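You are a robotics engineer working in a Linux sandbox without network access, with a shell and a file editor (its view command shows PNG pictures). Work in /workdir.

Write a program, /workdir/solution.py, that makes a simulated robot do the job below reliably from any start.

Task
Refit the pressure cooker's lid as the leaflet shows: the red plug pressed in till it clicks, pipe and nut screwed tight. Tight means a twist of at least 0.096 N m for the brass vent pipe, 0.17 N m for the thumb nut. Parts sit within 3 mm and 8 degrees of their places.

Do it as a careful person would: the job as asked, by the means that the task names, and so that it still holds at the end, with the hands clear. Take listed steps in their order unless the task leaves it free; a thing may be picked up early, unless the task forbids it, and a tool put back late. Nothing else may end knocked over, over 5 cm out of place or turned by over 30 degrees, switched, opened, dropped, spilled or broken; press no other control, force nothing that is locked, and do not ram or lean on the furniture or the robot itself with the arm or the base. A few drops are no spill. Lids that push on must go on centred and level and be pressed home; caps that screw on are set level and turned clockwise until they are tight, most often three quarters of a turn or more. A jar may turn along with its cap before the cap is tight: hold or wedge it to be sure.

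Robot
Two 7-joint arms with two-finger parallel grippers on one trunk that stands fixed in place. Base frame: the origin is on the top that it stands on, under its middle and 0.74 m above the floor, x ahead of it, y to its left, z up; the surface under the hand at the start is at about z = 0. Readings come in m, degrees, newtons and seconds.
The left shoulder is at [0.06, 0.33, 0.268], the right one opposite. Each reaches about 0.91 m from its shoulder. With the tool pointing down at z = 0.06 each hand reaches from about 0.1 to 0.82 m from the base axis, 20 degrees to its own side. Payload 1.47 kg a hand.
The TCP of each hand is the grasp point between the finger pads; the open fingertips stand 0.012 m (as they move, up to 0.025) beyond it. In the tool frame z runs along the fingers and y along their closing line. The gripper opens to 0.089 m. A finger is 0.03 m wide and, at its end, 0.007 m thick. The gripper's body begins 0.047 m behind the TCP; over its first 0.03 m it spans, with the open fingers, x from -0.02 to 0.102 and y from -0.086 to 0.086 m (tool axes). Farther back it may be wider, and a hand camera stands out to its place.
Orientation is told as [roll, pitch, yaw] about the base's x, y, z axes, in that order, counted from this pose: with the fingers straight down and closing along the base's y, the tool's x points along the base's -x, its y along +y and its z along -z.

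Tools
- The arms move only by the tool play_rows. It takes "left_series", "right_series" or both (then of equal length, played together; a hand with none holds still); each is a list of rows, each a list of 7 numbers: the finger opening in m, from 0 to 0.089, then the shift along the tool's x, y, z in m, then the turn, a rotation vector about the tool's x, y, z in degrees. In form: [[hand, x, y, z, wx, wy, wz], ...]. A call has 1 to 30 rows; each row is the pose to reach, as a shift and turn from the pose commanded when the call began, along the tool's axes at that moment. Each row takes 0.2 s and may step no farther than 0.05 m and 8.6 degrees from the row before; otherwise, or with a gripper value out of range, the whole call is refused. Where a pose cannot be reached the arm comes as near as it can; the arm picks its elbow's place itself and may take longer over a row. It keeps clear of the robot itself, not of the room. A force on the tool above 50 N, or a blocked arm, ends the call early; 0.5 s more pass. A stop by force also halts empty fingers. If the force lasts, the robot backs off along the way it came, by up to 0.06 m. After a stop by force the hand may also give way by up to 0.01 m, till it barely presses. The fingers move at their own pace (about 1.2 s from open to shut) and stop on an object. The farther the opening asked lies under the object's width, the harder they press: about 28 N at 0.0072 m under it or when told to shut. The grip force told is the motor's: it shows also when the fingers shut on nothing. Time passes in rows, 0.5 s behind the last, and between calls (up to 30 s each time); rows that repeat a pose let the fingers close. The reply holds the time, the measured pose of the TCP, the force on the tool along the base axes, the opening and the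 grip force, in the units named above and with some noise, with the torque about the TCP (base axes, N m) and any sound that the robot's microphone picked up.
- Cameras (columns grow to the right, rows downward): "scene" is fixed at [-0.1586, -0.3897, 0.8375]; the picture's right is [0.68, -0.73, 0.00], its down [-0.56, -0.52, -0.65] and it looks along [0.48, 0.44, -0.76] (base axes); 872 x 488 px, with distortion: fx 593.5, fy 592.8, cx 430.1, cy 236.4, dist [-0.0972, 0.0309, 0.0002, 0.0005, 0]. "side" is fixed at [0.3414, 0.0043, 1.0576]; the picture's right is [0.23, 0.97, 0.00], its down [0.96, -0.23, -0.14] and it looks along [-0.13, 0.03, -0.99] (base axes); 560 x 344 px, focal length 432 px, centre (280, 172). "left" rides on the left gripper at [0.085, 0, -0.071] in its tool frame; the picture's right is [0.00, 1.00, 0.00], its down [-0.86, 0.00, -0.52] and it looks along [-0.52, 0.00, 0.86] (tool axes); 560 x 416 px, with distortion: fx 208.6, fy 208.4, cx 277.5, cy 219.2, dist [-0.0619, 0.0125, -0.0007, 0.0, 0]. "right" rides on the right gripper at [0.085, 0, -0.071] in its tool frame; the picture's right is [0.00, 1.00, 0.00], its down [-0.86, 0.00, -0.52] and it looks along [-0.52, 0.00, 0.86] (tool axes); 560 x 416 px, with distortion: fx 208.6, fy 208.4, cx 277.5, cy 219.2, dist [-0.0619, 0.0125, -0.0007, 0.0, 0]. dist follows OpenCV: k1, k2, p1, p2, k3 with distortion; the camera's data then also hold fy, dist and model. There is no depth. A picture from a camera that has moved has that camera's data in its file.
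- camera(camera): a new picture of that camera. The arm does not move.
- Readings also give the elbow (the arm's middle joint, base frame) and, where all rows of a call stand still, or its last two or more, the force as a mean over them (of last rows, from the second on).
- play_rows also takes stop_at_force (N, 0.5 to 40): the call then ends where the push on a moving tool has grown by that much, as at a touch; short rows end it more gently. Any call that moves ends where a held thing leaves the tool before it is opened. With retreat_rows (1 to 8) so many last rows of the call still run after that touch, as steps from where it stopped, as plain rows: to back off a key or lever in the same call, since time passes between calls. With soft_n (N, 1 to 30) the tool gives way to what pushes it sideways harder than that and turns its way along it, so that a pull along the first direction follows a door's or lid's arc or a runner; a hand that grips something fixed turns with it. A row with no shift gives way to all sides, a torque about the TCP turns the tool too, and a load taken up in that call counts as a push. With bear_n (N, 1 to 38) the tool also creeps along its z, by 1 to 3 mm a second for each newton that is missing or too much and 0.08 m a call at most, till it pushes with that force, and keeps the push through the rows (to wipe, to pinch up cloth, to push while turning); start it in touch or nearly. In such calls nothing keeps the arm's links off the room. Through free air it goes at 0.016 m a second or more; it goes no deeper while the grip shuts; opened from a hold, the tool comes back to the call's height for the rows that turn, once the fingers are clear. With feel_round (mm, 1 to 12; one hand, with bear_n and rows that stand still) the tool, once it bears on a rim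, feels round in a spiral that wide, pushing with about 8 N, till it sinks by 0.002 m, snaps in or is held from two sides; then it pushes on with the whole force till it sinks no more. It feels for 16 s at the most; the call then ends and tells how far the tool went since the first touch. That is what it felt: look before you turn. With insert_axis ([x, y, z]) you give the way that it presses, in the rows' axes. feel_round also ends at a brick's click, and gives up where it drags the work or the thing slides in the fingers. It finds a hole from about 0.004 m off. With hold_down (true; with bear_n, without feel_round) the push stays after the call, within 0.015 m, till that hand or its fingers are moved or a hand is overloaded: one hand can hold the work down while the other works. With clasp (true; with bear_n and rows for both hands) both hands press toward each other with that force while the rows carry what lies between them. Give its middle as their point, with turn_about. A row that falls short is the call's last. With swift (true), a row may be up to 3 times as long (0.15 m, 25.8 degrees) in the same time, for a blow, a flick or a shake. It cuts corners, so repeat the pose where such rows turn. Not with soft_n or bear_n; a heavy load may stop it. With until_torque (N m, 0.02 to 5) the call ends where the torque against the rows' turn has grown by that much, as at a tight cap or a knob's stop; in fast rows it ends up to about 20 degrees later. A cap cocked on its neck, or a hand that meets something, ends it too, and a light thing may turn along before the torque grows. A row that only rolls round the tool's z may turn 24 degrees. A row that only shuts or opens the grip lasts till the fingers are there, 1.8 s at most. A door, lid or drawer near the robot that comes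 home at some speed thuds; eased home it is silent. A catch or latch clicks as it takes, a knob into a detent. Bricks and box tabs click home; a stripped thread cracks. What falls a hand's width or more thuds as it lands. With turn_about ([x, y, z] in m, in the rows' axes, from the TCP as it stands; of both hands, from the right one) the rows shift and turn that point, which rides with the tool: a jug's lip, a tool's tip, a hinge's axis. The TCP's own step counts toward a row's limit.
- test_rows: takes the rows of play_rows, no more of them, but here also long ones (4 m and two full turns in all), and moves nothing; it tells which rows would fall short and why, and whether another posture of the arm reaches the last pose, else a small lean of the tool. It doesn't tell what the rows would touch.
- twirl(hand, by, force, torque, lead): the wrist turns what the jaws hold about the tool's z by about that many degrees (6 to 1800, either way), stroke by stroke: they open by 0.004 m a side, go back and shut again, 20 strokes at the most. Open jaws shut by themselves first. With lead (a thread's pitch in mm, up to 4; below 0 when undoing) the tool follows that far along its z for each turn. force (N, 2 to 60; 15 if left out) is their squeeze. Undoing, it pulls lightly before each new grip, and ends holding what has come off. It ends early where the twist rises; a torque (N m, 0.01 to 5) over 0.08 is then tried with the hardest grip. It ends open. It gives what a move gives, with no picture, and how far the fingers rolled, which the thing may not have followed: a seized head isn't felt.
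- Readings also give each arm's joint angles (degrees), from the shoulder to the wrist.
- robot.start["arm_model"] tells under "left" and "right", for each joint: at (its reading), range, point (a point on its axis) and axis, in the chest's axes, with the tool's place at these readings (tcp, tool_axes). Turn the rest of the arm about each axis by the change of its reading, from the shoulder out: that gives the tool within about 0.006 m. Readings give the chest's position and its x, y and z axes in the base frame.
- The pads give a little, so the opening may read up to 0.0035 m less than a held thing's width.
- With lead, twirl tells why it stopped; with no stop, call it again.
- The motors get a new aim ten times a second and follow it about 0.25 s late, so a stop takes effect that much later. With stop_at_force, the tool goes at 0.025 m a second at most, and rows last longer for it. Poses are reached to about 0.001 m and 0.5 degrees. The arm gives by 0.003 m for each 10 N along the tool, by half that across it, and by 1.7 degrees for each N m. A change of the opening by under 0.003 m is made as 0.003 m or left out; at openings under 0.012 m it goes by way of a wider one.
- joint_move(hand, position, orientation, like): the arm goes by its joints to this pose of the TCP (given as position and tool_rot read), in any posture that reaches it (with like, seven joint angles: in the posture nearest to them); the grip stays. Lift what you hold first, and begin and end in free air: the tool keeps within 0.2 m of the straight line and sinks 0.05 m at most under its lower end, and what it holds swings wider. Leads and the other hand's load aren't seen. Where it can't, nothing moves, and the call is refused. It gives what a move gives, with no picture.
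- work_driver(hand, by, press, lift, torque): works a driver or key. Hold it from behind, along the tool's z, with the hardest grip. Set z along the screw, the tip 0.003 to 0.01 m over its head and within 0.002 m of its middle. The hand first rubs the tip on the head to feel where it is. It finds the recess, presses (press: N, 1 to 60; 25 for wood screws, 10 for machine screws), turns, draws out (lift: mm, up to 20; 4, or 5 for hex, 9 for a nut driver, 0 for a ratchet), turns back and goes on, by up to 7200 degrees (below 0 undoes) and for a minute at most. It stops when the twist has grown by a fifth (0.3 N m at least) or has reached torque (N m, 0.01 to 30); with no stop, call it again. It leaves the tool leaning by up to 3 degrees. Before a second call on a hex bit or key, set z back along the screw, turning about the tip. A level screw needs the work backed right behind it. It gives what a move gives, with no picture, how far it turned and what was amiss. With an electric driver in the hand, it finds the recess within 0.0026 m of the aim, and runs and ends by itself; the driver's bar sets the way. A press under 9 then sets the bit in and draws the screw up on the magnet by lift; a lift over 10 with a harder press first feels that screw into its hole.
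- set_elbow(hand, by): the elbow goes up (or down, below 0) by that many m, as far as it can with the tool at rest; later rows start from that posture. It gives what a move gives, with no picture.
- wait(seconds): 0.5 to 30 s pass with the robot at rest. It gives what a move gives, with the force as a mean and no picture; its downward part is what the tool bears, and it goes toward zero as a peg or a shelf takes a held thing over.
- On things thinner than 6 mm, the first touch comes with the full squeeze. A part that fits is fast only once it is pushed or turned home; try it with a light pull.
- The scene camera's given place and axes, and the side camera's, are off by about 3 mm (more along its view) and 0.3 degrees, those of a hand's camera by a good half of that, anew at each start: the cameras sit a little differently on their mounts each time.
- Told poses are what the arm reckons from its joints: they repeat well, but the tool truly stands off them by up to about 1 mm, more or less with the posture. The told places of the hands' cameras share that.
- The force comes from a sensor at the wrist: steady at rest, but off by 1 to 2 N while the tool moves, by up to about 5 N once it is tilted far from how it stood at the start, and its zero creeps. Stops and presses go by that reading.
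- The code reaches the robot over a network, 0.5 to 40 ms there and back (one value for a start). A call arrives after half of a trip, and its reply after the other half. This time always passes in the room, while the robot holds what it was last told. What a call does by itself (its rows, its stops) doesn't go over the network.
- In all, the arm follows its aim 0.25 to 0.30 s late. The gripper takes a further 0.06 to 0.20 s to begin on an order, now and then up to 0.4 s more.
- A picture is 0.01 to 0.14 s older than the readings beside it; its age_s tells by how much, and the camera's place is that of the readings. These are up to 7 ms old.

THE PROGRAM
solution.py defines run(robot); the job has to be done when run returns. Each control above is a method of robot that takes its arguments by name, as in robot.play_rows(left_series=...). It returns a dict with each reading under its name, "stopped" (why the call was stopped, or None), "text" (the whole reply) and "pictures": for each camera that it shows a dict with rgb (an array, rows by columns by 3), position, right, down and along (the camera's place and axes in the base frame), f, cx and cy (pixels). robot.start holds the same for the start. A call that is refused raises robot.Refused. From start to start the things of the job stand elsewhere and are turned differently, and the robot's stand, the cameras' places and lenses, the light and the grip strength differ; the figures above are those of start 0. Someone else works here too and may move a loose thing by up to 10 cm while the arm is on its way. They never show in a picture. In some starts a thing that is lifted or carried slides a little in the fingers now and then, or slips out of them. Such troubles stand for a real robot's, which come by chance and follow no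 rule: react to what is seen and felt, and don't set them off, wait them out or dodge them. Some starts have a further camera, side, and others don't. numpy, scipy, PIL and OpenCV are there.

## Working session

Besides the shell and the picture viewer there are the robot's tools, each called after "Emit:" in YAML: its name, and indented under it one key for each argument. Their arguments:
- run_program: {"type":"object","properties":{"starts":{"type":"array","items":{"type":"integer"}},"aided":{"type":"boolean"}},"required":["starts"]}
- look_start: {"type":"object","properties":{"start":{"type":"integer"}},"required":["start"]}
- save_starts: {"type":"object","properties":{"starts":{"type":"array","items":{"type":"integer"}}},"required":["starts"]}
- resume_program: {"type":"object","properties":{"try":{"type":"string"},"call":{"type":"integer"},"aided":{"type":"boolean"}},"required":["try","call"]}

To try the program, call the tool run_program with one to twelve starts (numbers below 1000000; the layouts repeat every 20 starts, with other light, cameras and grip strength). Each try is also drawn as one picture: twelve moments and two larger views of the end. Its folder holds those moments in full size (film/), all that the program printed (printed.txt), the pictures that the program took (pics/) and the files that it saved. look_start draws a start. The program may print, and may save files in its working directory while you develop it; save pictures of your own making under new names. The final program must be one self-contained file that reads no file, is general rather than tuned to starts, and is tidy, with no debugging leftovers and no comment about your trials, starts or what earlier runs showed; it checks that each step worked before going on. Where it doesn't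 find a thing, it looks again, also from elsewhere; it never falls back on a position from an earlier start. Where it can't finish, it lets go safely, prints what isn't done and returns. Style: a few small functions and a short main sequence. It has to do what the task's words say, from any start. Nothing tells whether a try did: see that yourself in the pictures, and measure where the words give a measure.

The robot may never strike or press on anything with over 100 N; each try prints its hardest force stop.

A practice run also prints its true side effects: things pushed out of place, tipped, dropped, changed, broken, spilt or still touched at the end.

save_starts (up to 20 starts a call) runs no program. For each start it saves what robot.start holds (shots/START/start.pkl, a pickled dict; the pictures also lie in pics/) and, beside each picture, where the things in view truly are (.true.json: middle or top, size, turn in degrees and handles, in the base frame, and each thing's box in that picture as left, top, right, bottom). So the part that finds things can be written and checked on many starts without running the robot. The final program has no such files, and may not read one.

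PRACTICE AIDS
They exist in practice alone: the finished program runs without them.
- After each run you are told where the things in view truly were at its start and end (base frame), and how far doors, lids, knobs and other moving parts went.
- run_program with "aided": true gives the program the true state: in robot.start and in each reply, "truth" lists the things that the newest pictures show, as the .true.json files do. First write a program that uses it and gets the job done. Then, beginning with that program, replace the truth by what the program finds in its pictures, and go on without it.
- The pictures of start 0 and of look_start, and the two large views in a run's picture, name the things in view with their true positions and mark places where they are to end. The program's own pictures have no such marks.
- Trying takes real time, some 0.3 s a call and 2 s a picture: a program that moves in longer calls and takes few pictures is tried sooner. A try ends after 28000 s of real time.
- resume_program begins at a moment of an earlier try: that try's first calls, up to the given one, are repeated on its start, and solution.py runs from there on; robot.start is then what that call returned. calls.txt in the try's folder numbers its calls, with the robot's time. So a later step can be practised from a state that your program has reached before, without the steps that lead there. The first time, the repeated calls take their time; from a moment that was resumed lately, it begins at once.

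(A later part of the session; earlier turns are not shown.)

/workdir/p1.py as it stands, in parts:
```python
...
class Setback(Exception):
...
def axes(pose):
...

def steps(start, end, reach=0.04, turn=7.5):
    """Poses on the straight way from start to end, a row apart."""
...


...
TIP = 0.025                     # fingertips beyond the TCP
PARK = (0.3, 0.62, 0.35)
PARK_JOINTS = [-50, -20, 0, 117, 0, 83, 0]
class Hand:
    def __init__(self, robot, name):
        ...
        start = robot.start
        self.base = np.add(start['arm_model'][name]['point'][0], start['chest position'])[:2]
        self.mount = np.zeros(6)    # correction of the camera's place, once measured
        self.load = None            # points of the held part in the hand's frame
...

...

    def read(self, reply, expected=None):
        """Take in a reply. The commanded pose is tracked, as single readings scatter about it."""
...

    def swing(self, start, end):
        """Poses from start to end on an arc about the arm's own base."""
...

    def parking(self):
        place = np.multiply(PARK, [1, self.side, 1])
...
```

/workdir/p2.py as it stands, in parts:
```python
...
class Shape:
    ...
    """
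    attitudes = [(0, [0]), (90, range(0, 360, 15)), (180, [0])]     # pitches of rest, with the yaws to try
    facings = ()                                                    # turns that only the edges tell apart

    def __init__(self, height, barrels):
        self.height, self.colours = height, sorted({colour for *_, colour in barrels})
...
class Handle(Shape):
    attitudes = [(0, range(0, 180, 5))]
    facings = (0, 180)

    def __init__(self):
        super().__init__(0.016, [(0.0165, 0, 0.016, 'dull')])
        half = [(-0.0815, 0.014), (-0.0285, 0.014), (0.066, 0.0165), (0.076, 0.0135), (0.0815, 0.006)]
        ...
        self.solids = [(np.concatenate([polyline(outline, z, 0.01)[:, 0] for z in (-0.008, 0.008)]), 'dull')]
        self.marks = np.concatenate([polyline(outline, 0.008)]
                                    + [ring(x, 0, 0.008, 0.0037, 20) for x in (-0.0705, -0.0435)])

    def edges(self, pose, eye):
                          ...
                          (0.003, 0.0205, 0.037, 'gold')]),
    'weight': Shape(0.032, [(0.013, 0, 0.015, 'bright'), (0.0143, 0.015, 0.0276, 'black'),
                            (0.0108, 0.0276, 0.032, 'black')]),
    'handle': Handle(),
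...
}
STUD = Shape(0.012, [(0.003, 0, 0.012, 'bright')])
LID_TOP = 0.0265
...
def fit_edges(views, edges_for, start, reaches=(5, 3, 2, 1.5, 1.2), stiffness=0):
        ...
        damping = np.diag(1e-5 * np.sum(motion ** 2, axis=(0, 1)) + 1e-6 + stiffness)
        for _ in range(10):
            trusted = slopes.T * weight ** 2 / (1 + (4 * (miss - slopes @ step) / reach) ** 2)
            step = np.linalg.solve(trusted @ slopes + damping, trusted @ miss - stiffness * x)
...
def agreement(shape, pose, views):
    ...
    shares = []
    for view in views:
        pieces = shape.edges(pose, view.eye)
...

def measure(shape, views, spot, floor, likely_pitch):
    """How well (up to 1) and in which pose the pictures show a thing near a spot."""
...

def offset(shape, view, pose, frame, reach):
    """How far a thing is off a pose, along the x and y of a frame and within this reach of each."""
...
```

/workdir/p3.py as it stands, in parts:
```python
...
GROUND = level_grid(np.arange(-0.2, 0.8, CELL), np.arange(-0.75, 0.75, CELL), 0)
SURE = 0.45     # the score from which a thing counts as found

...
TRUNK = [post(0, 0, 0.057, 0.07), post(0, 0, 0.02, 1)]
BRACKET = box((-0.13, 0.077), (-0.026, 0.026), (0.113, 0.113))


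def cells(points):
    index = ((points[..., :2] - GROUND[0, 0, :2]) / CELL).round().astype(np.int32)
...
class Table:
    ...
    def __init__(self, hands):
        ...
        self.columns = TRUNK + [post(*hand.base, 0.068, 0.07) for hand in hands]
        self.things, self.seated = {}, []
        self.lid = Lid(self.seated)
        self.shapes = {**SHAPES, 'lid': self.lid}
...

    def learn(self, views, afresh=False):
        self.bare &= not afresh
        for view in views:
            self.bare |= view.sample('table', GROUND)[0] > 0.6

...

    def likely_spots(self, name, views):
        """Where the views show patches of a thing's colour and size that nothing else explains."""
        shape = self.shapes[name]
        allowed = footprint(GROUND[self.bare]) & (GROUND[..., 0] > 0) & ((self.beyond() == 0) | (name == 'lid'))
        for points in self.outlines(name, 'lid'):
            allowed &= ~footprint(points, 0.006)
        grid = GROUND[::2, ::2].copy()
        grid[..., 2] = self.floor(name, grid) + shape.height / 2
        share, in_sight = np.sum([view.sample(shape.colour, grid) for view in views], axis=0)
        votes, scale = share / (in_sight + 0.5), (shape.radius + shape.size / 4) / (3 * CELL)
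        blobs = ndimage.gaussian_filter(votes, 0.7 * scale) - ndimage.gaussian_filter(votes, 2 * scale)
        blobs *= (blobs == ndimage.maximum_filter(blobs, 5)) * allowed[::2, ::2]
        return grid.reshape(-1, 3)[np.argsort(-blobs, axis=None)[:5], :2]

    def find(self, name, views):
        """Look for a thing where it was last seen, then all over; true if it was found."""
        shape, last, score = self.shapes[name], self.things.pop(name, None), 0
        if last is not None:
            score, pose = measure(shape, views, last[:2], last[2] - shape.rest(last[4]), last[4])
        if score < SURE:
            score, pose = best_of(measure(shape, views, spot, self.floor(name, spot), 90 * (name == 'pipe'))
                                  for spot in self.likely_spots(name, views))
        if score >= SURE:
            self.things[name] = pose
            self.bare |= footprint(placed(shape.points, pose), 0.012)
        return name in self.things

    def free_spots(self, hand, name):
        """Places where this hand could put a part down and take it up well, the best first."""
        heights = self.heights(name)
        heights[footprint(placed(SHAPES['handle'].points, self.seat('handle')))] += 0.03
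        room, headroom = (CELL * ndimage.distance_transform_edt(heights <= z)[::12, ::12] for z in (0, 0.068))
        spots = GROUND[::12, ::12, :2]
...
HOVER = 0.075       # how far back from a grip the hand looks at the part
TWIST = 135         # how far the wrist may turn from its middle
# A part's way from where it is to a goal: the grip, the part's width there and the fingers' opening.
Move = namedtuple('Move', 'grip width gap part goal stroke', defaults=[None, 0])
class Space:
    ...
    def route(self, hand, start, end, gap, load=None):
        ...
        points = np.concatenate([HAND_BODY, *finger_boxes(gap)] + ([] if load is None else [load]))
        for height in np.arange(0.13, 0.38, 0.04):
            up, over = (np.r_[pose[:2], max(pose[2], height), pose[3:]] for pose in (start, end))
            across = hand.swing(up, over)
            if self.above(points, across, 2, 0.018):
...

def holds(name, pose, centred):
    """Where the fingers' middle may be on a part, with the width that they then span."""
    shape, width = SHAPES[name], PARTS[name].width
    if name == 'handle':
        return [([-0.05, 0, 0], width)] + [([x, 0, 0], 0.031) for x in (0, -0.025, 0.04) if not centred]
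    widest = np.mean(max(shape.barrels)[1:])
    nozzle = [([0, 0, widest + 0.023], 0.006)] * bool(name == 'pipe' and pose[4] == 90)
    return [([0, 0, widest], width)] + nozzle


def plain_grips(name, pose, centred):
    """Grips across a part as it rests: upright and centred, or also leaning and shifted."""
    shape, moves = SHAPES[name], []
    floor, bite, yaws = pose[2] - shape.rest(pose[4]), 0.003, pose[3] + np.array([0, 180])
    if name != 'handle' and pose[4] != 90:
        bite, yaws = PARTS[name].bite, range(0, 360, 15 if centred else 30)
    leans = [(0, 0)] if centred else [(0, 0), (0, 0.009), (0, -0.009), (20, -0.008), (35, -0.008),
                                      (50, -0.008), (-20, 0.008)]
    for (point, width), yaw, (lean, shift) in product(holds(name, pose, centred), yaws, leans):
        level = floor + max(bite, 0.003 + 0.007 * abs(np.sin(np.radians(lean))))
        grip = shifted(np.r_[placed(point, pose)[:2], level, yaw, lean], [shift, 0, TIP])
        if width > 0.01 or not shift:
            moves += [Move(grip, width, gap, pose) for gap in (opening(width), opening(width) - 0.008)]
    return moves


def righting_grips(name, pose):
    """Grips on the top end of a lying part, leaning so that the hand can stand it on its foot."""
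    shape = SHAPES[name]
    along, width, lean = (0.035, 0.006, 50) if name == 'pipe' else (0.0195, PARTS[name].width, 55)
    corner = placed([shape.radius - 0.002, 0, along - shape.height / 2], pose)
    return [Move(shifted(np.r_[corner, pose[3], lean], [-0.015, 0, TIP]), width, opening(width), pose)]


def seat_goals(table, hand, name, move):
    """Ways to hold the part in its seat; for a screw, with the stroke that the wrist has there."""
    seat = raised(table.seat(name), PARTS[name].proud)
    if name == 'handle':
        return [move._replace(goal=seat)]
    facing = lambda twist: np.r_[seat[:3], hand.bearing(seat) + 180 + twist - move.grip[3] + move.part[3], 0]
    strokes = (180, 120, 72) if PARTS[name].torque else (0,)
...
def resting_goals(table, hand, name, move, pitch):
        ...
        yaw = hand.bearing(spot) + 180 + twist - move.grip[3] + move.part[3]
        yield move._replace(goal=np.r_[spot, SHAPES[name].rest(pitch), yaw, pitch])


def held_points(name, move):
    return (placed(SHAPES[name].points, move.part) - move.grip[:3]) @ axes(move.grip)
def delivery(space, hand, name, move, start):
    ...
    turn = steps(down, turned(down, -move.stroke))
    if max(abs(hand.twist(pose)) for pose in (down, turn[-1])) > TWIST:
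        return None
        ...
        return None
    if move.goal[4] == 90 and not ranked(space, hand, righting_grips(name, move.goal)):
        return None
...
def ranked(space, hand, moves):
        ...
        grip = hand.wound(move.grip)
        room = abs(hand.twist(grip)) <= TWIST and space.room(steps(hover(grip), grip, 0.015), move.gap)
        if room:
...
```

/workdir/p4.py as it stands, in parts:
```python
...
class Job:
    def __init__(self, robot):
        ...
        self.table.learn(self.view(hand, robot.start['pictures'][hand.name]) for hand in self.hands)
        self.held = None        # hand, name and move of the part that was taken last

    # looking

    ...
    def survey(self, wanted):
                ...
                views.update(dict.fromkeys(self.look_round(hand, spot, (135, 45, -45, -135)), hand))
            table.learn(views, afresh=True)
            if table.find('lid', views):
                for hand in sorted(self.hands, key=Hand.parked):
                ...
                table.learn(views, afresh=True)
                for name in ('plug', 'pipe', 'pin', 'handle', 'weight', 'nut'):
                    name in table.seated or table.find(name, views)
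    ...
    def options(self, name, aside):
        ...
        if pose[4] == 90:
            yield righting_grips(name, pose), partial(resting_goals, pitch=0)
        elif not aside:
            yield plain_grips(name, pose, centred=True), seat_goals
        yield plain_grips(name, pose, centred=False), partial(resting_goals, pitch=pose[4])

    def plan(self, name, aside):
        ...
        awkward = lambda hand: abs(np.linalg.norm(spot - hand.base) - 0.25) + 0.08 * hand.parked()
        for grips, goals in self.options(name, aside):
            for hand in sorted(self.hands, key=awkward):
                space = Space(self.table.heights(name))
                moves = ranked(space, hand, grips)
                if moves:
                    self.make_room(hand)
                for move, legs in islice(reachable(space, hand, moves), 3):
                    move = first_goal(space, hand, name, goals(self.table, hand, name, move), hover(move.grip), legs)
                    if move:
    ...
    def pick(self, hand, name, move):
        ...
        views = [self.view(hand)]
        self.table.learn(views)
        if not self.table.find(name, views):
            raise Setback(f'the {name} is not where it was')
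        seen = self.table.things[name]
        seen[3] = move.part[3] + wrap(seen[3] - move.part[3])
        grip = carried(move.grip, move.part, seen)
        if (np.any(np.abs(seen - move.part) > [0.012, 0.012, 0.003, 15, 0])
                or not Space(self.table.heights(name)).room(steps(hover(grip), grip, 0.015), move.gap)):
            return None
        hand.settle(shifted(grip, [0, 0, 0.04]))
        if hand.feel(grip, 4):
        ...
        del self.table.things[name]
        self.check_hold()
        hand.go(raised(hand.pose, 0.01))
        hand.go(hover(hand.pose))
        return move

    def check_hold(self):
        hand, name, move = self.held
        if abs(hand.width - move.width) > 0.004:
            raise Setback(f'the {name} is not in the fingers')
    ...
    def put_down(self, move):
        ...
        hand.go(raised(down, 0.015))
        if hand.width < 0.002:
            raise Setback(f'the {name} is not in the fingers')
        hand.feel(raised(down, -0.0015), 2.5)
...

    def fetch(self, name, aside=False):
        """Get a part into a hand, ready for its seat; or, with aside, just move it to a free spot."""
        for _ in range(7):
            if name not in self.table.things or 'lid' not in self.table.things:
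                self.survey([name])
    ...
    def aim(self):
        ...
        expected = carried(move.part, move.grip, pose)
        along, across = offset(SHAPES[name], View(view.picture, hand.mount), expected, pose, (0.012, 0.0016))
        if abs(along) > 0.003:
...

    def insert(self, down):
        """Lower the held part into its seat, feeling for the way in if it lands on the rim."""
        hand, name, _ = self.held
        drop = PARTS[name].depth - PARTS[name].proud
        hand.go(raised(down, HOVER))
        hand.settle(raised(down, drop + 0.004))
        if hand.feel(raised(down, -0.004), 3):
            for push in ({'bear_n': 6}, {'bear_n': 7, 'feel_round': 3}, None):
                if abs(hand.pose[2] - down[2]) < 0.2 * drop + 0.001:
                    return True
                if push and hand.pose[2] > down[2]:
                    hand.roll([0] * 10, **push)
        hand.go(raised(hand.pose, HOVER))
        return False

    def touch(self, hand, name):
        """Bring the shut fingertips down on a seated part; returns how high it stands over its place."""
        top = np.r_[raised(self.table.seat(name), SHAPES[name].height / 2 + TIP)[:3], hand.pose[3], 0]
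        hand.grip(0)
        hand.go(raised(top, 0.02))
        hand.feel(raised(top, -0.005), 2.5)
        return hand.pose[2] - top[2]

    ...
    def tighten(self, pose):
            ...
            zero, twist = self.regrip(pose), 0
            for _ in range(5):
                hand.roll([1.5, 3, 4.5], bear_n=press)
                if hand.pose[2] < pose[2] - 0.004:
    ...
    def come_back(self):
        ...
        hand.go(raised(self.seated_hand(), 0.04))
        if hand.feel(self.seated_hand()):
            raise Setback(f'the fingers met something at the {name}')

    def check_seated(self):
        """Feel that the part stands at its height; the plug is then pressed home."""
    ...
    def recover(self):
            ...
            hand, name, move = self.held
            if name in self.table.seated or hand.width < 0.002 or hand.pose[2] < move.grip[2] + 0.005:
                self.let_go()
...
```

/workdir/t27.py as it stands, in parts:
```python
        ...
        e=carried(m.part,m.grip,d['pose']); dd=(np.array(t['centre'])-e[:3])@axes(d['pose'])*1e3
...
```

View /workdir/v/a.png

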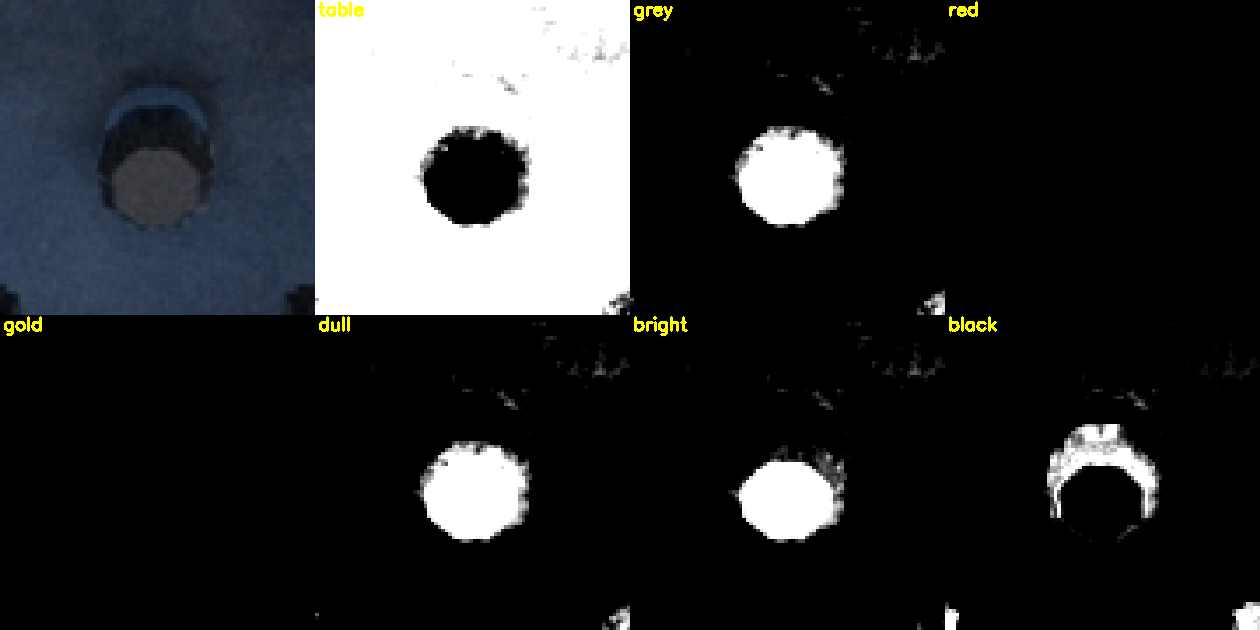

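```bash
cd /workdir && python3 - <<'EOF'
s=open('p2.py').read()
s=s.replace("""    'weight': Shape(0.032, [(0.013, 0, 0.015, 'bright'), (0.0143, 0.015, 0.0276, 'black'),
                            (0.0108, 0.0276, 0.032, 'black')]),""","""    'weight': Shape(0.032, [(0.004, 0, 0.015, 'bright'), (0.013, 0, 0.015, 'bright'),
                            (0.0143, 0.015, 0.0276, 'black'), (0.0108, 0.0276, 0.032, 'dull')]),""")
open('p2.py','w').write(s)
EOF
python3 t30.py 025 024 2>&1 | tail -5; python3 t31.py .4 | cut -c1-170
```

```text
hover  handle   0 n19 S [0.91] A [0.69] true min 0.77 margin mean 0.82 min 0.77 ('025_start2', 380) err max 2.1
hover  nut      0 n 7 S [0.9  0.85 0.9 ] A [0.82 0.45 0.82] true min 0.83 margin mean 0.17 min 0.13 ('024_start10', 367) err max 1.7
hover  nut    180 n 2 S [0.91 0.88 0.91] A [0.79 0.36 0.8 ] true min 0.87 margin mean 0.19 min 0.18 ('025_start2', 595) err max 1.0
hover  pin      0 n25 S [0.84 0.74 0.67] A [0.82 0.56 0.5 ] true min 0.73 margin mean 0.16 min 0.11 ('025_start11', 158) err max 2.3
hover  pin     90 n17 S [0.73 0.83 0.65] A [0.69 0.76 0.51] true min 0.75 margin mean 0.09 min -0.01 ('024_start5', 387) err max 1.9
hover  pin    180 n 2 S [0.59 0.57 0.7 ] A [0.82 0.5  0.8 ] true min 0.73 margin mean 0.06 min 0.06 ('025_start13', 415) err max 1.1
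hover  pipe     0 n 9 S [0.84 0.74 0.8 ] A [0.78 0.44 0.51] true min 0.78 margin mean 0.13 min 0.10 ('024_start2', 192) err max 2.2
hover  pipe    90 n24 S [0.73 0.81 0.7 ] A [0.59 0.65 0.54] true min 0.70 margin mean 0.07 min 0.02 ('024_start2', 168) err max 3.1
hover  plug     0 n22 S [0.9  0.88 0.92] A [0.84 0.57 0.53] true min 0.85 margin mean 0.11 min 0.06 ('025_start8', 68) err max 2.2
hover  plug   180 n11 S [0.82 0.83 0.87] A [0.65 0.54 0.79] true min 0.77 margin mean 0.09 min 0.07 ('025_start4', 114) err max 2.1
hover  weight   0 n13 S [0.85 0.6  0.38] A [0.61 0.42 0.37] true min 0.69 margin mean 0.22 min 0.16 ('025_start2', 297) err max 2.6
survey handle   0 n25 S [0.83] A [0.67] true min 0.63 margin mean 0.77 min 0.63 ('024_start12', 66) err max 6.4
survey nut      0 n23 S [0.84 0.75 0.84] A [0.74 0.46 0.74] true min 0.70 margin mean 0.16 min 0.09 ('025_start2', 40) err max 2.6
survey nut    180 n 1 S [0.88 0.72 0.88] A [0.77 0.59 0.76] true min 0.83 margin mean 0.17 min 0.17 ('025_start2', 585) err max 1.2
survey pin      0 n23 S [0.76 0.54 0.4 ] A [0.78 0.45 0.43] true min 0.62 margin mean 0.27 min 0.18 ('024_start3', 36) err max 2.4
survey pin     90 n 2 S [0.66 0.73 0.55] A [0.52 0.69 0.5 ] true min 0.69 margin mean 0.11 min 0.09 ('025_start5', 156) err max 0.8
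survey pin    180 n 2 S [0.33 0.33 0.43] A [0.62 0.5  0.74] true min 0.54 margin mean 0.10 min 0.07 ('025_start13', 334) err max 1.5
survey pipe    90 n22 S [0.59 0.72 0.53] A [0.5  0.66 0.48] true min 0.60 margin mean 0.14 min -0.02 ('024_start4', 37) err max 2.9
survey plug     0 n22 S [0.83 0.77 0.73] A [0.81 0.53 0.41] true min 0.71 margin mean 0.15 min 0.07 ('025_start12', 77) err max 3.1
survey plug   180 n 3 S [0.67 0.75 0.8 ] A [0.56 0.59 0.73] true min 0.75 margin mean 0.08 min 0.06 ('025_start4', 107) err max 1.5
survey weight   0 n22 S [0.8  0.49 0.26] A [0.61 0.4  0.44] true min 0.58 margin mean 0.26 min 0.17 ('024_start2', 67) err max 2.8
survey weight 180 n 2 S [0.4  0.35 0.61] A [0.44 0.43 0.55] true min 0.53 margin mean 0.15 min 0.14 ('025_start7', 376) err max 1.9
```

```bash
cd /workdir && grep -h " insert " runs/02[345]*/log.txt | python3 -c "
import sys,re
for l in sys.stdin:
    m=re.findall(r'\[([^\]]*)\]',l); a,b=[list(map(float,x.split())) for x in m]
    print(round(a[2]),'True' in l,round(b[2]-a[2],1))
" | sort -n | awk '{k=$1" "$2; v[k]=v[k]" "$3} END{for(k in v) print k, v[k]}' | sort -n; grep -h -A3 " aim " runs/025*/log.txt | grep -c "bear_n': 6"; grep -h -c feel_round runs/025*/log.txt | tr '\n' ' '; grep -h -B1 put_down runs/025*/log.txt | grep stop_at | cut -c1-120 | head -30
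```

```text
57 True  4.7
58 True  -0.3 -0.3 0.0 0.1 4.9
63 True  -0.2 -0.3 -0.3 -0.4 -0.5 -0.5 -2.3 0.0 0.8 0.9 1.2
64 True  -0.1 -0.1 -0.1 -0.1 -0.2 -0.3 -0.3 -0.4 -0.4 -0.6 -0.6 -0.6 0.0 0.1 0.2 0.2 1.7
69 True  -0.1 -0.8 0.0 0.3 0.6
70 True  -0.1 -0.6 0.1 0.4
80 False  66.6 70.4 71.0
80 True  -0.3 -0.3 -0.4 -2.3 0.0 0.2
90 True  -0.1 -0.1 0.0 0.1 0.1 0.2 1.5 1.7
20
1 0 1 0 0 0 0 0 0 1 1 0 c148 t218      {'stop_at_force': 2.5} [308.7 207.6  27.8] -115.5 F [0.1, 0.3, 0.9] Mz 0.0 gap 0.0187 r 5: the force on t
c282 t411      {'stop_at_force': 2.5} [317.5 191.6  37.4] 59.3 F [-0.7, 0.5, 2.3] Mz 0.08 gap 0.0292 r 5: the force on t
c146 t209      {'stop_at_force': 2.5} [367.7  87.3  27.9] -127.9 F [0.0, 0.0, 0.7] Mz 0.0 gap 0.0189 r 5: the force on t
c172 t245      {'stop_at_force': 2.5} [382.9 106.4  44.3] -127.5 F [1.3, 1.2, -0.5] Mz -0.02 gap 0.0068 r 5: the force o
c310 t400      {'stop_at_force': 2.5} [340.7  90.2  44. ] -130.5 F [0.8, 1.0, -0.3] Mz -0.01 gap 0.0293 r 5: the force o
c369 t472      {'stop_at_force': 2.5} [ 370.6 -299.8   27.9] -84.7 F [-0.7, -0.7, 1.4] Mz 0.03 gap 0.0316 r 5: the force
c396 t508      {'stop_at_force': 2.5} [ 366.2 -250.5   28.1] -84.3 F [-0.6, -0.5, 0.7] Mz 0.0 gap 0.0279 r 5: the force 
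c421 t534      {'stop_at_force': 2.5} [ 365.6 -249.4   28.3] -84.3 F [-0.6, -0.5, -0.6] Mz -0.01 gap 0.0279 r 5: the for
c448 t562      {'stop_at_force': 2.5} [ 365.5 -250.    27.7] -84.4 F [-0.6, -0.3, 0.3] Mz -0.01 gap 0.0279 r 5: the forc
c538 t625      {'stop_at_force': 2.5} [ 370.2 -299.3   31.4] -84.5 F [-0.2, -0.6, 0.7] Mz 0.02 gap 0.0248 r 4: the force
c624 t747      {'stop_at_force': 2.5} [ 370.  -300.    27.4] -84.4 F [-0.2, -0.6, 0.7] Mz 0.01 gap 0.0244 r 4: the force
c213 t316      {'stop_at_force': 2.5} [ 312.4 -242.9   27.8] 109.7 F [0.3, 0.2, 0.6] Mz 0.0 gap 0.0173 r 5: the force on
c244 t354      {'stop_at_force': 2.5} [ 311.  -243.    28.5] 109.9 F [0.4, 0.2, 0.1] Mz 0.0 gap 0.0177 r 5: the force on
c310 t437      {'stop_at_force': 2.5} [ 311.1 -243.2   27.6] 109.5 F [-0.4, 0.4, 0.1] Mz 0.01 gap 0.0173 r 5: the force 
c155 t208      {'stop_at_force': 2.5} [239.   52.8  27.8] 34.8 F [-0.2, 0.0, 0.1] Mz -0.01 gap 0.0189 r 5: the force on 
c177 t236      {'stop_at_force': 2.5} [265.5  70.7  45.1] -144.9 F [0.0, 0.0, 0.6] Mz 0.0 gap 0.0068 r 5: the force on t
c175 t251      {'stop_at_force': 2.5} [307.1  57.8  28.2] 43.0 F [0.2, -0.6, 0.6] Mz 0.0 gap 0.0189 r 5: the force on th
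c200 t282      {'stop_at_force': 2.5} [325.2  73.5  45.2] -137.2 F [0.0, -0.6, 0.9] Mz -0.01 gap 0.0068 r 5: the force o
c145 t209      {'stop_at_force': 2.5} [267.1  71.9  43.4] -145.0 F [-0.1, -0.1, 1.4] Mz 0.0 gap 0.0068 r 5: the force on
c316 t454      {'stop_at_force': 2.5} [ 378.7 -349.8   27.8] -100.8 F [0.3, 0.0, 0.2] Mz 0.0 gap 0.0332 r 4: the force o
c130 t149      {'stop_at_force': 2.5} [371.  210.   35.6] -111.4 F [0.6, 0.3, 0.4] Mz -0.03 gap 0.0177 r 4: the force on
c215 t254      {'stop_at_force': 2.5} [377.9 228.1  30.2] -111.3 F [-0.1, -0.1, 0.0] Mz 0.0 gap 0.0069 r 5: the force on
c238 t286      {'stop_at_force': 2.5} [377.5 229.4  44.5] -111.4 F [0.8, 1.0, 0.0] Mz -0.05 gap 0.0069 r 5: the force on
```

```bash
cd /workdir && python3 - <<'EOF'
from rp import *
o=[]
for run,c in [('025_start13',62),('025_start12',50),('025_start7',376)]:
    j=state(run,c); o.append(hmap(j,sc=1)); 
mont(o,'v/a.png',2)
EOF
```

```text
(no output)
```

View /workdir/v/a.png

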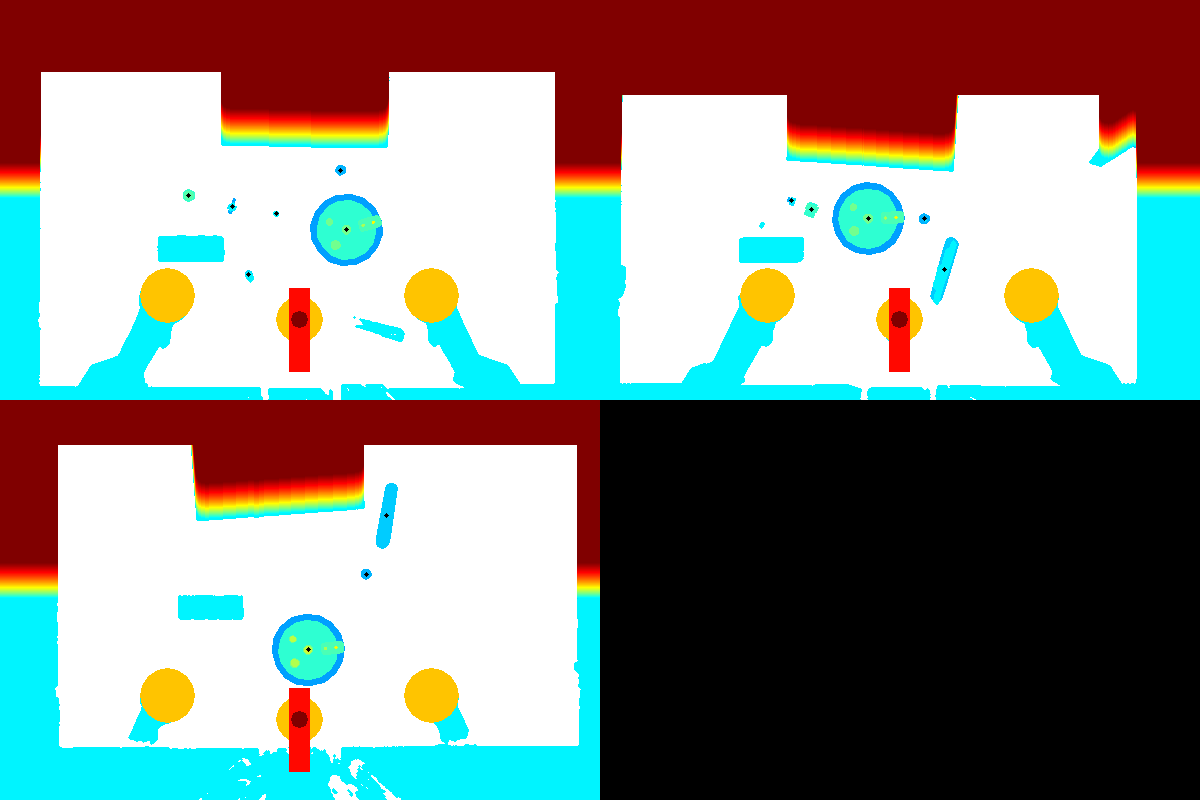

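```bash
cd /workdir && python3 - <<'EOF'
def sub(s,a,b,n=1):
    assert s.count(a)>=1,a
    return s.replace(a,b) if n==0 else s.replace(a,b,n)
def between(s,a,b,new):
    i=s.index(a); j=s.index(b,i); return s[:i]+new+s[j:]

# ---------------- p1
s=open('p1.py').read()
s=sub(s,"PARK = (0.3","TWIST = 135                     # how far the wrist may turn from its middle\nPARK = (0.3")
s=sub(s,"""        self.base = np.add(start['arm_model'][name]['point'][0], start['chest position'])[:2]
""","""        self.shoulder = np.add(start['arm_model'][name]['point'][0], start['chest position'])
        self.base = self.shoulder[:2]
""")
s=sub(s,"""    def read(self, reply""","""    def at_ease(self, pose):
        \"\"\"Whether the wrist is neither turned too far nor folded in too near to the shoulder.\"\"\"
        x, y, z = (placed([0, 0, 0.247], pose) - self.shoulder) @ axes(pose)
        return abs(self.twist(pose)) <= TWIST and np.hypot(np.hypot(x, y) - 0.076, z) > 0.17

    def holding(self):
        return self.width > self.gap + 0.002

    def read(self, reply""")
s=between(s,"    def swing(self","    def parking(",'''    def swing(self, start, end, draw=0):
        """Poses from start to end on an arc about the arm's own base, drawn in by a share on the way."""
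        polar = lambda p: np.r_[np.linalg.norm(p[:2] - self.base), np.radians(self.bearing(p)), p[2:]]
        count = len(steps(start, end, 0.028 / (1 + draw)))
        arc = np.linspace(polar(start), polar(end), count + 1)
        arc[:, 0] += draw * (0.28 - arc[:, 0]) * np.sin(np.linspace(0, np.pi, count + 1))
        return [np.r_[self.base + p[0] * np.array([np.cos(p[1]), np.sin(p[1])]), p[2:]] for p in arc[1:]]

''')
open('p1.py','w').write(s)

# ---------------- p2
s=open('p2.py').read()
s=between(s,"    attitudes = [(0, [0]), (90","    def __init__(self, height",'''    # Pitches of rest, each with the yaws to try; and turns that only the edges tell apart.
    attitudes = [(0, [0]), (90, range(-90, 90, 15)), (90, range(90, 270, 15)), (180, [0])]
    facings = ()

''')
s=sub(s,"attitudes = [(0, range(0, 180, 5))]","attitudes = [(0, range(-90, 90, 5))]")
s=between(s,"def measure(shape","def offset(",'''def measure(shape, views, spot, floor, likely):
    """How well (up to 1) and in which pose the pictures show a thing near a spot.
    Where they leave it open, the likely yaw and pitch decide."""
    sees = lambda view: view.sample('table', np.array([[[*spot, floor + 0.01]]]))[1][0, 0] > 0.5
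    views, found = sorted(filter(sees, views), key=lambda view: np.linalg.norm(view.eye[:2] - spot))[:4], []
    for pitch, yaws in shape.attitudes if views else []:
        score, pose = match(shape, views, spot, floor, pitch, likely[0] + np.array(yaws))
        if score > 0.3:
            pose = refine(shape, views[:3], pose)
            doubt = 0.03 * (pitch != likely[1]) + 0.01 * (yaws[0] > 0)
            found.append((0.6 * score + 0.4 * agreement(shape, pose, views[:3]) - doubt, pose))
    return best_of(found)


''')
s=sub(s,"""        self.marks = np.concatenate([polyline(outline, 0.008)]
                                    + [ring(x, 0, 0.008, 0.0037, 20) for x in (-0.0705, -0.0435)])
""","""        holes = [ring(x, 0, 0.008, 0.0037, 20) for x in (-0.0705, -0.0435)]
        self.marks = np.concatenate(holes + [polyline(outline, 0.008)] * (not holes_only))
""")
s=sub(s,"""    def __init__(self):
        super().__init__(0.016""","""    def __init__(self, holes_only=False):
        super().__init__(0.016""")
s=sub(s,"STUD = Shape(","HANDLE_HOLES = Handle(holes_only=True)\nSTUD = Shape(")
open('p2.py','w').write(s)

# ---------------- p3
s=open('p3.py').read()
s=sub(s,"SURE = 0.45 ","SURE = 0.5  ")
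s=sub(s,"""        self.things, self.seated = {}, []
""","""        self.things, self.seated, self.met = {}, [], set()
""")
s=between(s,"    def learn(self","        for view in views:","""    def learn(self, views, afresh=False):
        if afresh:
            self.bare[:], self.met = False, set()
""")
s=between(s,"    def likely_spots(","    def free_spots(",'''    def likely_spots(self, name, views):
        """Where the views show patches of a thing's colours and size that nothing else explains."""
        shape = self.shapes[name]
        allowed = cv2.erode(np.uint8(footprint(GROUND[self.bare])), disk(0.02)) > 0
        allowed &= ((self.beyond() == 0) | (name == 'lid')) & ~BEHIND_ARMS
        for points in self.outlines(name, 'lid'):
            allowed &= ~footprint(points, 0.004)
        grid = GROUND[::2, ::2].copy()
        grid[..., 2] = self.floor(name, grid) + shape.height / 2
        for colour in shape.colours:
            share, in_sight = np.sum([view.sample(colour, grid) for view in views], axis=0)
            votes, scale = share / (in_sight + 0.5), (shape.radius + shape.size / 4) / (3 * CELL)
            blobs = ndimage.gaussian_filter(votes, 0.7 * scale) - ndimage.gaussian_filter(votes, 2 * scale)
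            blobs *= (blobs == ndimage.maximum_filter(blobs, 5)) * allowed[::2, ::2]
            yield from grid.reshape(-1, 3)[np.argsort(-blobs, axis=None)[:4], :2]

    def find(self, name, views):
        """Look for a thing where it was last seen, then all over; true if it was found."""
        shape, last, score = self.shapes[name], self.things.pop(name, None), 0
        if last is not None:
            score, pose = measure(shape, views, last[:2], last[2] - shape.rest(last[4]), last[3:])
        if score < SURE + 0.1:
            score, pose = best_of([(score, pose)] * bool(score) + [
                measure(shape, views, spot, self.floor(name, spot), (0, 90 * (name == 'pipe')))
                for spot in self.likely_spots(name, views)])
        if score >= SURE:
            self.things[name] = pose
            self.bare |= footprint(placed(shape.points, pose), 0 if name in self.met else 0.012)
            self.met.add(name)
        return name in self.things

''')
s=sub(s,"def cells(points):","BEHIND_ARMS = (GROUND[..., 0] < 0.03) & (np.abs(GROUND[..., 1]) > 0.3)\n\n\ndef cells(points):")
s=s.replace("0.113, 0.113))\n\n\nBEHIND_ARMS","0.113, 0.113))\nBEHIND_ARMS")
s=sub(s,"TWIST = 135         # how far the wrist may turn from its middle\n","TIPPED = 105        # the pitch at which an upside-down part is let go, to fall on its side\n")
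s=sub(s,"""        for height in np.arange(0.13, 0.38, 0.04):
""","""        for draw, height in product((0, 0.8), np.arange(0.13, 0.38, 0.04)):
""")
s=sub(s,"across = hand.swing(up, over)","across = hand.swing(up, over, draw)")
s=between(s,"def holds(","def seat_goals(",'''def holds(name, pose, centred):
    """Ways to hold a part: the fingers' middle on it, their yaws to it and the width that they span."""
    shape, width = SHAPES[name], PARTS[name].width
    if name == 'handle':
        spans = [(-0.05, width)] + [(x, 0.031) for x in (0, -0.025, 0.04) if not centred]
        return [([x, 0, 0], (0, 180), span) for x, span in spans]
    if pose[4] != 90:
        return [([0, 0, 0], range(0, 360, 15 if centred else 30), width)]
    widest = np.mean(max(shape.barrels)[1:])
    return ([([0, 0, widest], (0, 180), width), ([0, 0, 0], (90, 270), shape.height)]
            + [([0, 0, z], (0, 180), span) for z, span in THIN_ENDS.get(name, [])])


def plain_grips(name, pose, centred):
    """Grips across a part as it rests: upright and centred, or also leaning and shifted."""
    floor, moves = pose[2] - SHAPES[name].rest(pose[4]), []
    bite = PARTS[name].bite if pose[4] == 0 else 0.003
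    for point, yaws, width in holds(name, pose, centred):
        for yaw, (lean, shift) in product(yaws, LEANS[:1] if centred or width < 0.01 else LEANS):
            level = floor + max(bite, 0.003 + 0.007 * abs(np.sin(np.radians(lean))))
            grip = shifted(np.r_[placed(point, pose)[:2], level, pose[3] + yaw, lean], [shift, 0, TIP])
            moves += [Move(grip, width, gap, pose) for gap in (opening(width), opening(width) - 0.008)]
    return moves


def corner_grip(name, pose, x, z, lean, width):
    """A leaning grip with the fingers' low corner at a point given in the part's frame."""
    corner = np.r_[placed([x, 0, z], pose), pose[3], lean]
    return Move(shifted(corner, [-0.015, 0, TIP]), width, opening(width), pose)


def righting_grips(name, pose):
    """Grips on the top end of a lying part, from which the hand can stand it on its foot."""
    shape = SHAPES[name]
    along, lean, width = (0.035, 50, 0.006) if name == 'pipe' else (0.0175, 59, PARTS[name].width)
    return [corner_grip(name, pose, shape.radius - 0.002, along - shape.height / 2, lean, width)]


def tipping_grips(name, pose):
    """Grips on an upside-down part, from which the hand can lay it on its side."""
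    low = SHAPES[name].height / 2 - 0.002
    return [corner_grip(name, turned(pose, by), -0.002, low, 55, PARTS[name].width) for by in range(0, 360, 20)]


''')
s=sub(s,"# A part's way from","""LEANS = [(0, 0), (0, 0.008), (0, -0.008), (0, 0.0125), (0, -0.0125),      # lean and shift of a grip
         (20, -0.008), (35, -0.008), (50, -0.008), (-20, 0.008), (-35, 0.008)]
THIN_ENDS = {'plug': [(-0.019, 0.0094)], 'pin': [(-0.019, 0.006)], 'pipe': [(0.0195, 0.006), (-0.0265, 0.008)]}
# A part's way from""")
s=between(s,"        yield move._replace(goal=np.r_[spot","def held_points",'''        goal = np.r_[spot, SHAPES[name].rest(pitch), yaw, pitch]
        tips = placed([[-0.015, 0, -TIP], [0.015, 0, -TIP]], carried(move.grip, move.part, goal))
        yield move._replace(goal=raised(goal, max(0.002 - tips[:, 2].min(), 0)))


def at_rest(name, goal):
    """How a part will rest once it is let go at a goal over the table."""
    pitch = 90 if goal[4] == TIPPED else goal[4]
    return np.r_[goal[:2], SHAPES[name].rest(pitch), goal[3], pitch]


''')
s=sub(s,"    if max(abs(hand.twist(pose)) for pose in (down, turn[-1])) > TWIST:","    if not (hand.at_ease(down) and hand.at_ease(turn[-1])):")
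s=sub(s,"    if move.goal[4] == 90 and not ranked(space, hand, righting_grips(name, move.goal)):","    if move.goal[4] in (90, TIPPED) and not ranked(space, hand, righting_grips(name, at_rest(name, move.goal))):")
s=sub(s,"room = abs(hand.twist(grip)) <= TWIST and space.room(","room = hand.at_ease(grip) and space.room(")
open('p3.py','w').write(s)

# ---------------- p4
s=open('p4.py').read()
s=sub(s,"""the part that was taken last
""","""the part that was taken last
        self.missed = []        # grips that did not work
""")
s=between(s,"            table.learn(views, afresh=True)\n            if table.find('lid'","                for name in ('plug', 'pipe'",'''            table.learn(views)
            if table.find('lid', views) and not all(hand.mount.any() for hand in self.hands):
                for hand in sorted(self.hands, key=Hand.parked):
                    self.tried(self.calibrate, hand)
                for view, hand in views.items():
                    view.mounted(hand.mount)
                table.learn(views, afresh=True)
            if table.find('lid', views):
''')
s=sub(s,"""            yield righting_grips(name, pose), partial(resting_goals, pitch=0)
""","""            yield righting_grips(name, pose), partial(resting_goals, pitch=0)
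        elif pose[4] == 180:
            yield tipping_grips(name, pose), partial(resting_goals, pitch=TIPPED)
""")
s=sub(s,"""        for grips, goals in self.options(name, aside):
            for hand in sorted(self.hands, key=awkward):
                space = Space(self.table.heights(name))
                moves = ranked(space, hand, grips)
""","""        space = Space(self.table.heights(name))
        for grips, goals in self.options(name, aside):
            for hand in sorted(self.hands, key=awkward):
                moves = [move for move in ranked(space, hand, grips)
                         if not any(alike(move.grip, grip) for grip in self.missed)]
""")
s=sub(s,"""        if (np.any(np.abs(seen - move.part) > [0.012, 0.012, 0.003, 15, 0])
                or not Space(self.table.heights(name)).room(steps(hover(grip), grip, 0.015), move.gap)):
            return None
""","""        if not (alike(seen, move.part)
                and Space(self.table.heights(name)).room(steps(hover(grip), grip, 0.015), move.gap)):
            return None
        self.missed.append(grip)
""")
s=sub(s,"""        self.check_hold()
        hand.go(raised(hand.pose, 0.01))
""","""        self.check_hold()
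        self.missed.pop()
        hand.go(raised(hand.pose, 0.01))
""")
s=sub(s,"        if abs(hand.width - move.width) > 0.004:","        if not hand.holding() or abs(hand.width - move.width) > 0.004:")
s=between(s,"        if hand.width < 0.002:\n            raise","    def fetch(",'''        if not hand.holding():
            raise Setback(f'the {name} is not in the fingers')
        hand.feel(raised(down, -0.001), 4)
        self.let_go()
        self.table.things[name] = at_rest(name, move.goal)

''')
s=sub(s,"for _ in range(7):\n            if name not in","for _ in range(10):\n            if name not in")
s=sub(s,"""        along, across = offset(SHAPES[name], View(""","""        shape = HANDLE_HOLES if name == 'handle' else SHAPES[name]
        along, across = offset(shape, View(""")
s=between(s,"    def insert(self","    def touch(",'''    def insert(self, down):
        """Lower the held part into its seat, feeling for the way in if it lands on the rim."""
        hand, name, move = self.held
        drop = PARTS[name].depth - PARTS[name].proud
        high = lambda: hand.pose[2] > down[2] + 0.2 * drop + 0.001
        hand.go(raised(down, HOVER))
        hand.settle(raised(down, drop + 0.004))
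        hand.feel(raised(down, -0.004), 3)
        if high() or PARTS[name].torque:
            hand.roll([0] * 10, bear_n=6)
        if high():
            hand.roll([0] * 10, bear_n=7, feel_round=3)
        sunk = hand.pose[2] < down[2] - 0.0033
        if not (high() or sunk):
            return True
        hand.go(raised(hand.pose, HOVER))
        if sunk and name == 'nut':      # it looks alike both ways up, but takes the thread one way only
            self.held = hand, name, move._replace(part=np.r_[move.part[:4], 180])
            raise Setback('the nut is upside down')
        return False

''')
s=sub(s,"""        if hand.feel(self.seated_hand()):
            raise Setback(f'the fingers met something at the {name}')
""","""        if hand.feel(self.seated_hand()):
            raise Setback(f'the fingers met something at the {name}')
        hand.load = held_points(name, move)
""")
s=sub(s,"if name in self.table.seated or hand.width < 0.002 or hand.pose[2]","if name in self.table.seated or not hand.holding() or hand.pose[2]")
s=sub(s,"for _ in range(5):\n            if self.tried(self.fit","for _ in range(8):\n            if self.tried(self.fit")
open('p4.py','w').write(s)

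s=open('p1.py').read()
s=sub(s,"def steps(start",'''def alike(pose, other):
    return np.all(np.abs(pose - other) <= [0.012, 0.012, 0.003, 14, 1])


def steps(start''')
open('p1.py','w').write(s)
EOF
python3 t23.py 024 025 2>&1 | grep -v '^{' | cut -c1-260; sed -i 's/o=offset(SHAPES\[n\]/o=offset(HANDLE_HOLES if n=="handle" else SHAPES[n]/' t27.py; python3 t27.py 025 | grep -o "handle([^)]*)"
```

```text
Traceback (most recent call last):
  File "/workdir/t23.py", line 27, in <module>
    sc.clear(); ok=T.find(n,V); t=tr.get(n); p=T.things.get(n); sc.sort(reverse=True)
                   ~~~~~~^^^^^
  File "<string>", line 679, in find
UnboundLocalError: cannot access local variable 'pose' where it is not associated with a value
handle(-1.1 -0.8 0.1 t0|-0.2 1.0)
handle(1.7 -0.2 -0.0 t0|2.7 -0.0)
handle(-1.0 -1.1 -0.1 t0|0.1 0.1)
handle(-0.7 -0.2 -0.4 t0|-3.9 -0.1)
handle(-1.8 -0.8 -0.3 t0|-0.4 0.2)
handle(2.8 -0.4 -0.0 t0|2.9 1.6)
handle(0.5 -1.1 -0.0 t0|-1.8 0.4)
handle(-0.6 0.1 0.3 t0|-0.6 1.1)
```

```bash
cd /workdir && python3 - <<'EOF'
s=open('p3.py').read()
s=s.replace("shape, last, score = self.shapes[name], self.things.pop(name, None), 0\n","shape, last = self.shapes[name], self.things.pop(name, None)\n        score, pose = 0, None\n")
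s=s.replace("best_of([(score, pose)] * bool(score) + [","best_of([(score, pose)] + [")
open('p3.py','w').write(s)
EOF
python3 t23.py 024 025 2>&1 | grep -v '^{' | cut -c1-260; cat > t33.py <<'EOF'
from rp import *
for run in sorted(r.split('/')[1] for r in glob.glob('runs/025*/views.pkl')):
    for d in views(run):
        if d['load'] is None or not d['held'] or d['held'][0]!='handle': continue
        n,m=d['held']; m=Move(*m); t=d['truth'][n]
        e=carried(m.part,m.grip,d['pose']); dd=(np.array(t['centre'])-e[:3])@axes(d['pose'])*1e3
        v=View(d['picture'],d['mount'])
        print(run,dd.round(1),[(offset(S,v,e,d['pose'],(r,0.0016))*1e3).round(1) for S in (HANDLE_HOLES,SHAPES[n]) for r in (.0024,.004)])
EOF
python3 t33.py
```

```text
024_start10 39 lid 1 0.79/0.42 | plug 1 0.85/0.00 | pipe 2 0.68/0.43 | pin 1 0.84/0.00 | handle 3 0.83/0.00 | weight 1 0.79/0.79 | nut 3 0.74/0.39
024_start12 40 lid 1 0.83/0.44 | plug 1 0.86/0.00 | pipe 2 0.72/0.00 | pin 1 0.83/0.00 | handle 1 0.68/0.00 | weight 1 0.72/0.72 | nut 1 0.70/0.00
024_start2 40 lid 1 0.75/0.35 | plug 2 0.83/0.00 | pipe 2 0.63/0.41 | pin 2 0.78/0.00 | handle 0 0.78/0.00 | weight 2 0.77/0.77 | nut 1 0.75/0.37
024_start3 40 lid 2 0.86/0.33 | plug 1 0.85/0.00 | pipe 1 0.69/0.40 | pin 1 0.70/0.00 | handle 2 0.76/0.00 | weight 1 0.77/0.77 | nut 2 0.87/0.35
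024_start4 41 lid 1 0.81/0.35 | plug 2 0.72/0.00 | pipe 1 0.59/0.41 | pin 2 0.79/0.00 | handle 1 0.70/0.34 | weight 1 0.64/0.63 | nut 1 0.84/0.36
024_start5 40 lid 0 0.85/0.45 | plug 2 0.84/0.00 | pipe 3 0.73/0.00 | pin 2 0.82/0.00 | handle 1 0.79/0.00 | weight 2 0.84/0.84 | nut 1 0.84/0.37
025_start1 40 lid 1 0.79/0.39 | plug 1 0.85/0.00 | pipe 3 0.74/0.45 | pin 1 0.78/0.00 | handle 2 0.81/0.00 | weight 1 0.60/0.60 | nut 1 0.84/0.31
025_start11 40 lid 2 0.84/0.40 | plug 2 0.87/0.00 | pipe 3 0.69/0.44 | pin 2 0.78/0.00 | handle 2 0.80/0.00 | weight 3 0.70/0.70 | nut 1 0.82/0.40
025_start12 41 lid 1 0.82/0.36 | plug 1 0.83/0.00 | pipe 2 0.73/0.42 | pin 1 0.81/0.00 | handle 0 0.74/0.00 | weight 2 0.72/0.72 | nut 2 0.79/0.00
025_start13 40 lid 1 0.89/0.35 | plug 1 0.79/0.00 | pipe 2 0.73/0.36 | pin 2 0.77/0.00 | handle 0 0.81/0.00 | weight 2 0.70/0.70 | nut 1 0.82/0.00
025_start2 40 lid 2 0.76/0.36 | plug 2 0.84/0.00 | pipe 1 0.64/0.43 | pin 2 0.81/0.00 | handle 0 0.78/0.00 | weight 2 0.75/0.75 | nut 1 0.75/0.39
025_start3 40 lid 2 0.85/0.34 | plug 1 0.85/0.00 | pipe 2 0.69/0.37 | pin 1 0.70/0.00 | handle 2 0.75/0.00 | weight 1 0.77/0.77 | nut 1 0.86/0.00
025_start4 40 lid 1 0.82/0.35 | plug 2 0.68/0.00 | pipe 0 0.70/0.42 | pin 2 0.79/0.00 | handle 1 0.71/0.35 | weight 1 0.71/0.71 | nut 1 0.84/0.38
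025_start5 39 lid 0 0.85/0.45 | plug 1 0.84/0.00 | pipe 3 0.72/0.00 | pin 2 0.82/0.00 | handle 1 0.78/0.54 | weight 2 0.83/0.83 | nut 1 0.85/0.37
025_start6 38 lid 1 0.85/0.43 | plug 2 0.83/0.00 | pipe 2 0.72/0.35 | pin 1 0.63/0.00 | handle 1 0.81/0.00 | weight 1 0.73/0.72 | nut 1 0.82/0.34
025_start7 40 lid 1 0.60/0.45 | plug 1 0.87/0.00 | pipe 2 0.72/0.43 | pin 1 0.83/0.00 | **handle 7 0.70/0.00[  0.503  -0.218   0.008 170.648   0.   ] | weight 1 0.75/0.75 | nut 1 0.84/0.32
025_start8 39 lid 1 0.78/0.42 | plug 3 0.78/0.00 | pipe 2 0.67/0.42 | pin 2 0.76/0.00 | handle 1 0.83/0.00 | weight 2 0.71/0.71 | nut 1 0.78/0.35
025_start9 40 lid 1 0.80/0.43 | plug 2 0.88/0.00 | pipe 1 0.74/0.37 | pin 2 0.71/0.00 | handle 0 0.77/0.00 | weight 1 0.66/0.66 | nut 1 0.78/0.30
025_start1 [-1.1 -0.8  0.1] [array([-0.2,  1. ]), array([-0.2,  1. ]), array([-0.3,  0.5]), array([-0.3,  0.5])]
025_start2 [ 1.7 -0.2 -0. ] [array([ 2.7, -0. ]), array([ 2.7, -0. ]), array([ 2.7, -0.5]), array([ 2.7, -0.5])]
025_start2 [-1.  -1.1 -0.1] [array([0.1, 0.1]), array([0.1, 0.1]), array([-0.1, -0.3]), array([-0.1, -0.3])]
025_start2 [-0.7 -0.2 -0.4] [array([-0.1,  0.3]), array([-3.9, -0.1]), array([ 0.2, -0.5]), array([ 0.2, -0.5])]
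025_start2 [-1.8 -0.8 -0.3] [array([-0.4,  0.2]), array([-0.4,  0.2]), array([-0.2, -0.1]), array([-0.2, -0.1])]
025_start6 [ 2.8 -0.4 -0. ] [array([2.9, 1.6]), array([2.9, 1.6]), array([2.3, 0.7]), array([2.3, 0.7])]
025_start8 [ 0.5 -1.1 -0. ] [array([-1.8,  0.4]), array([-1.8,  0.4]), array([-0.4,  0.2]), array([-0.4,  0.2])]
025_start9 [-0.6  0.1  0.3] [array([-0.6,  1.1]), array([-0.6,  1.1]), array([-0.2,  0.7]), array([-0.2,  0.7])]
```

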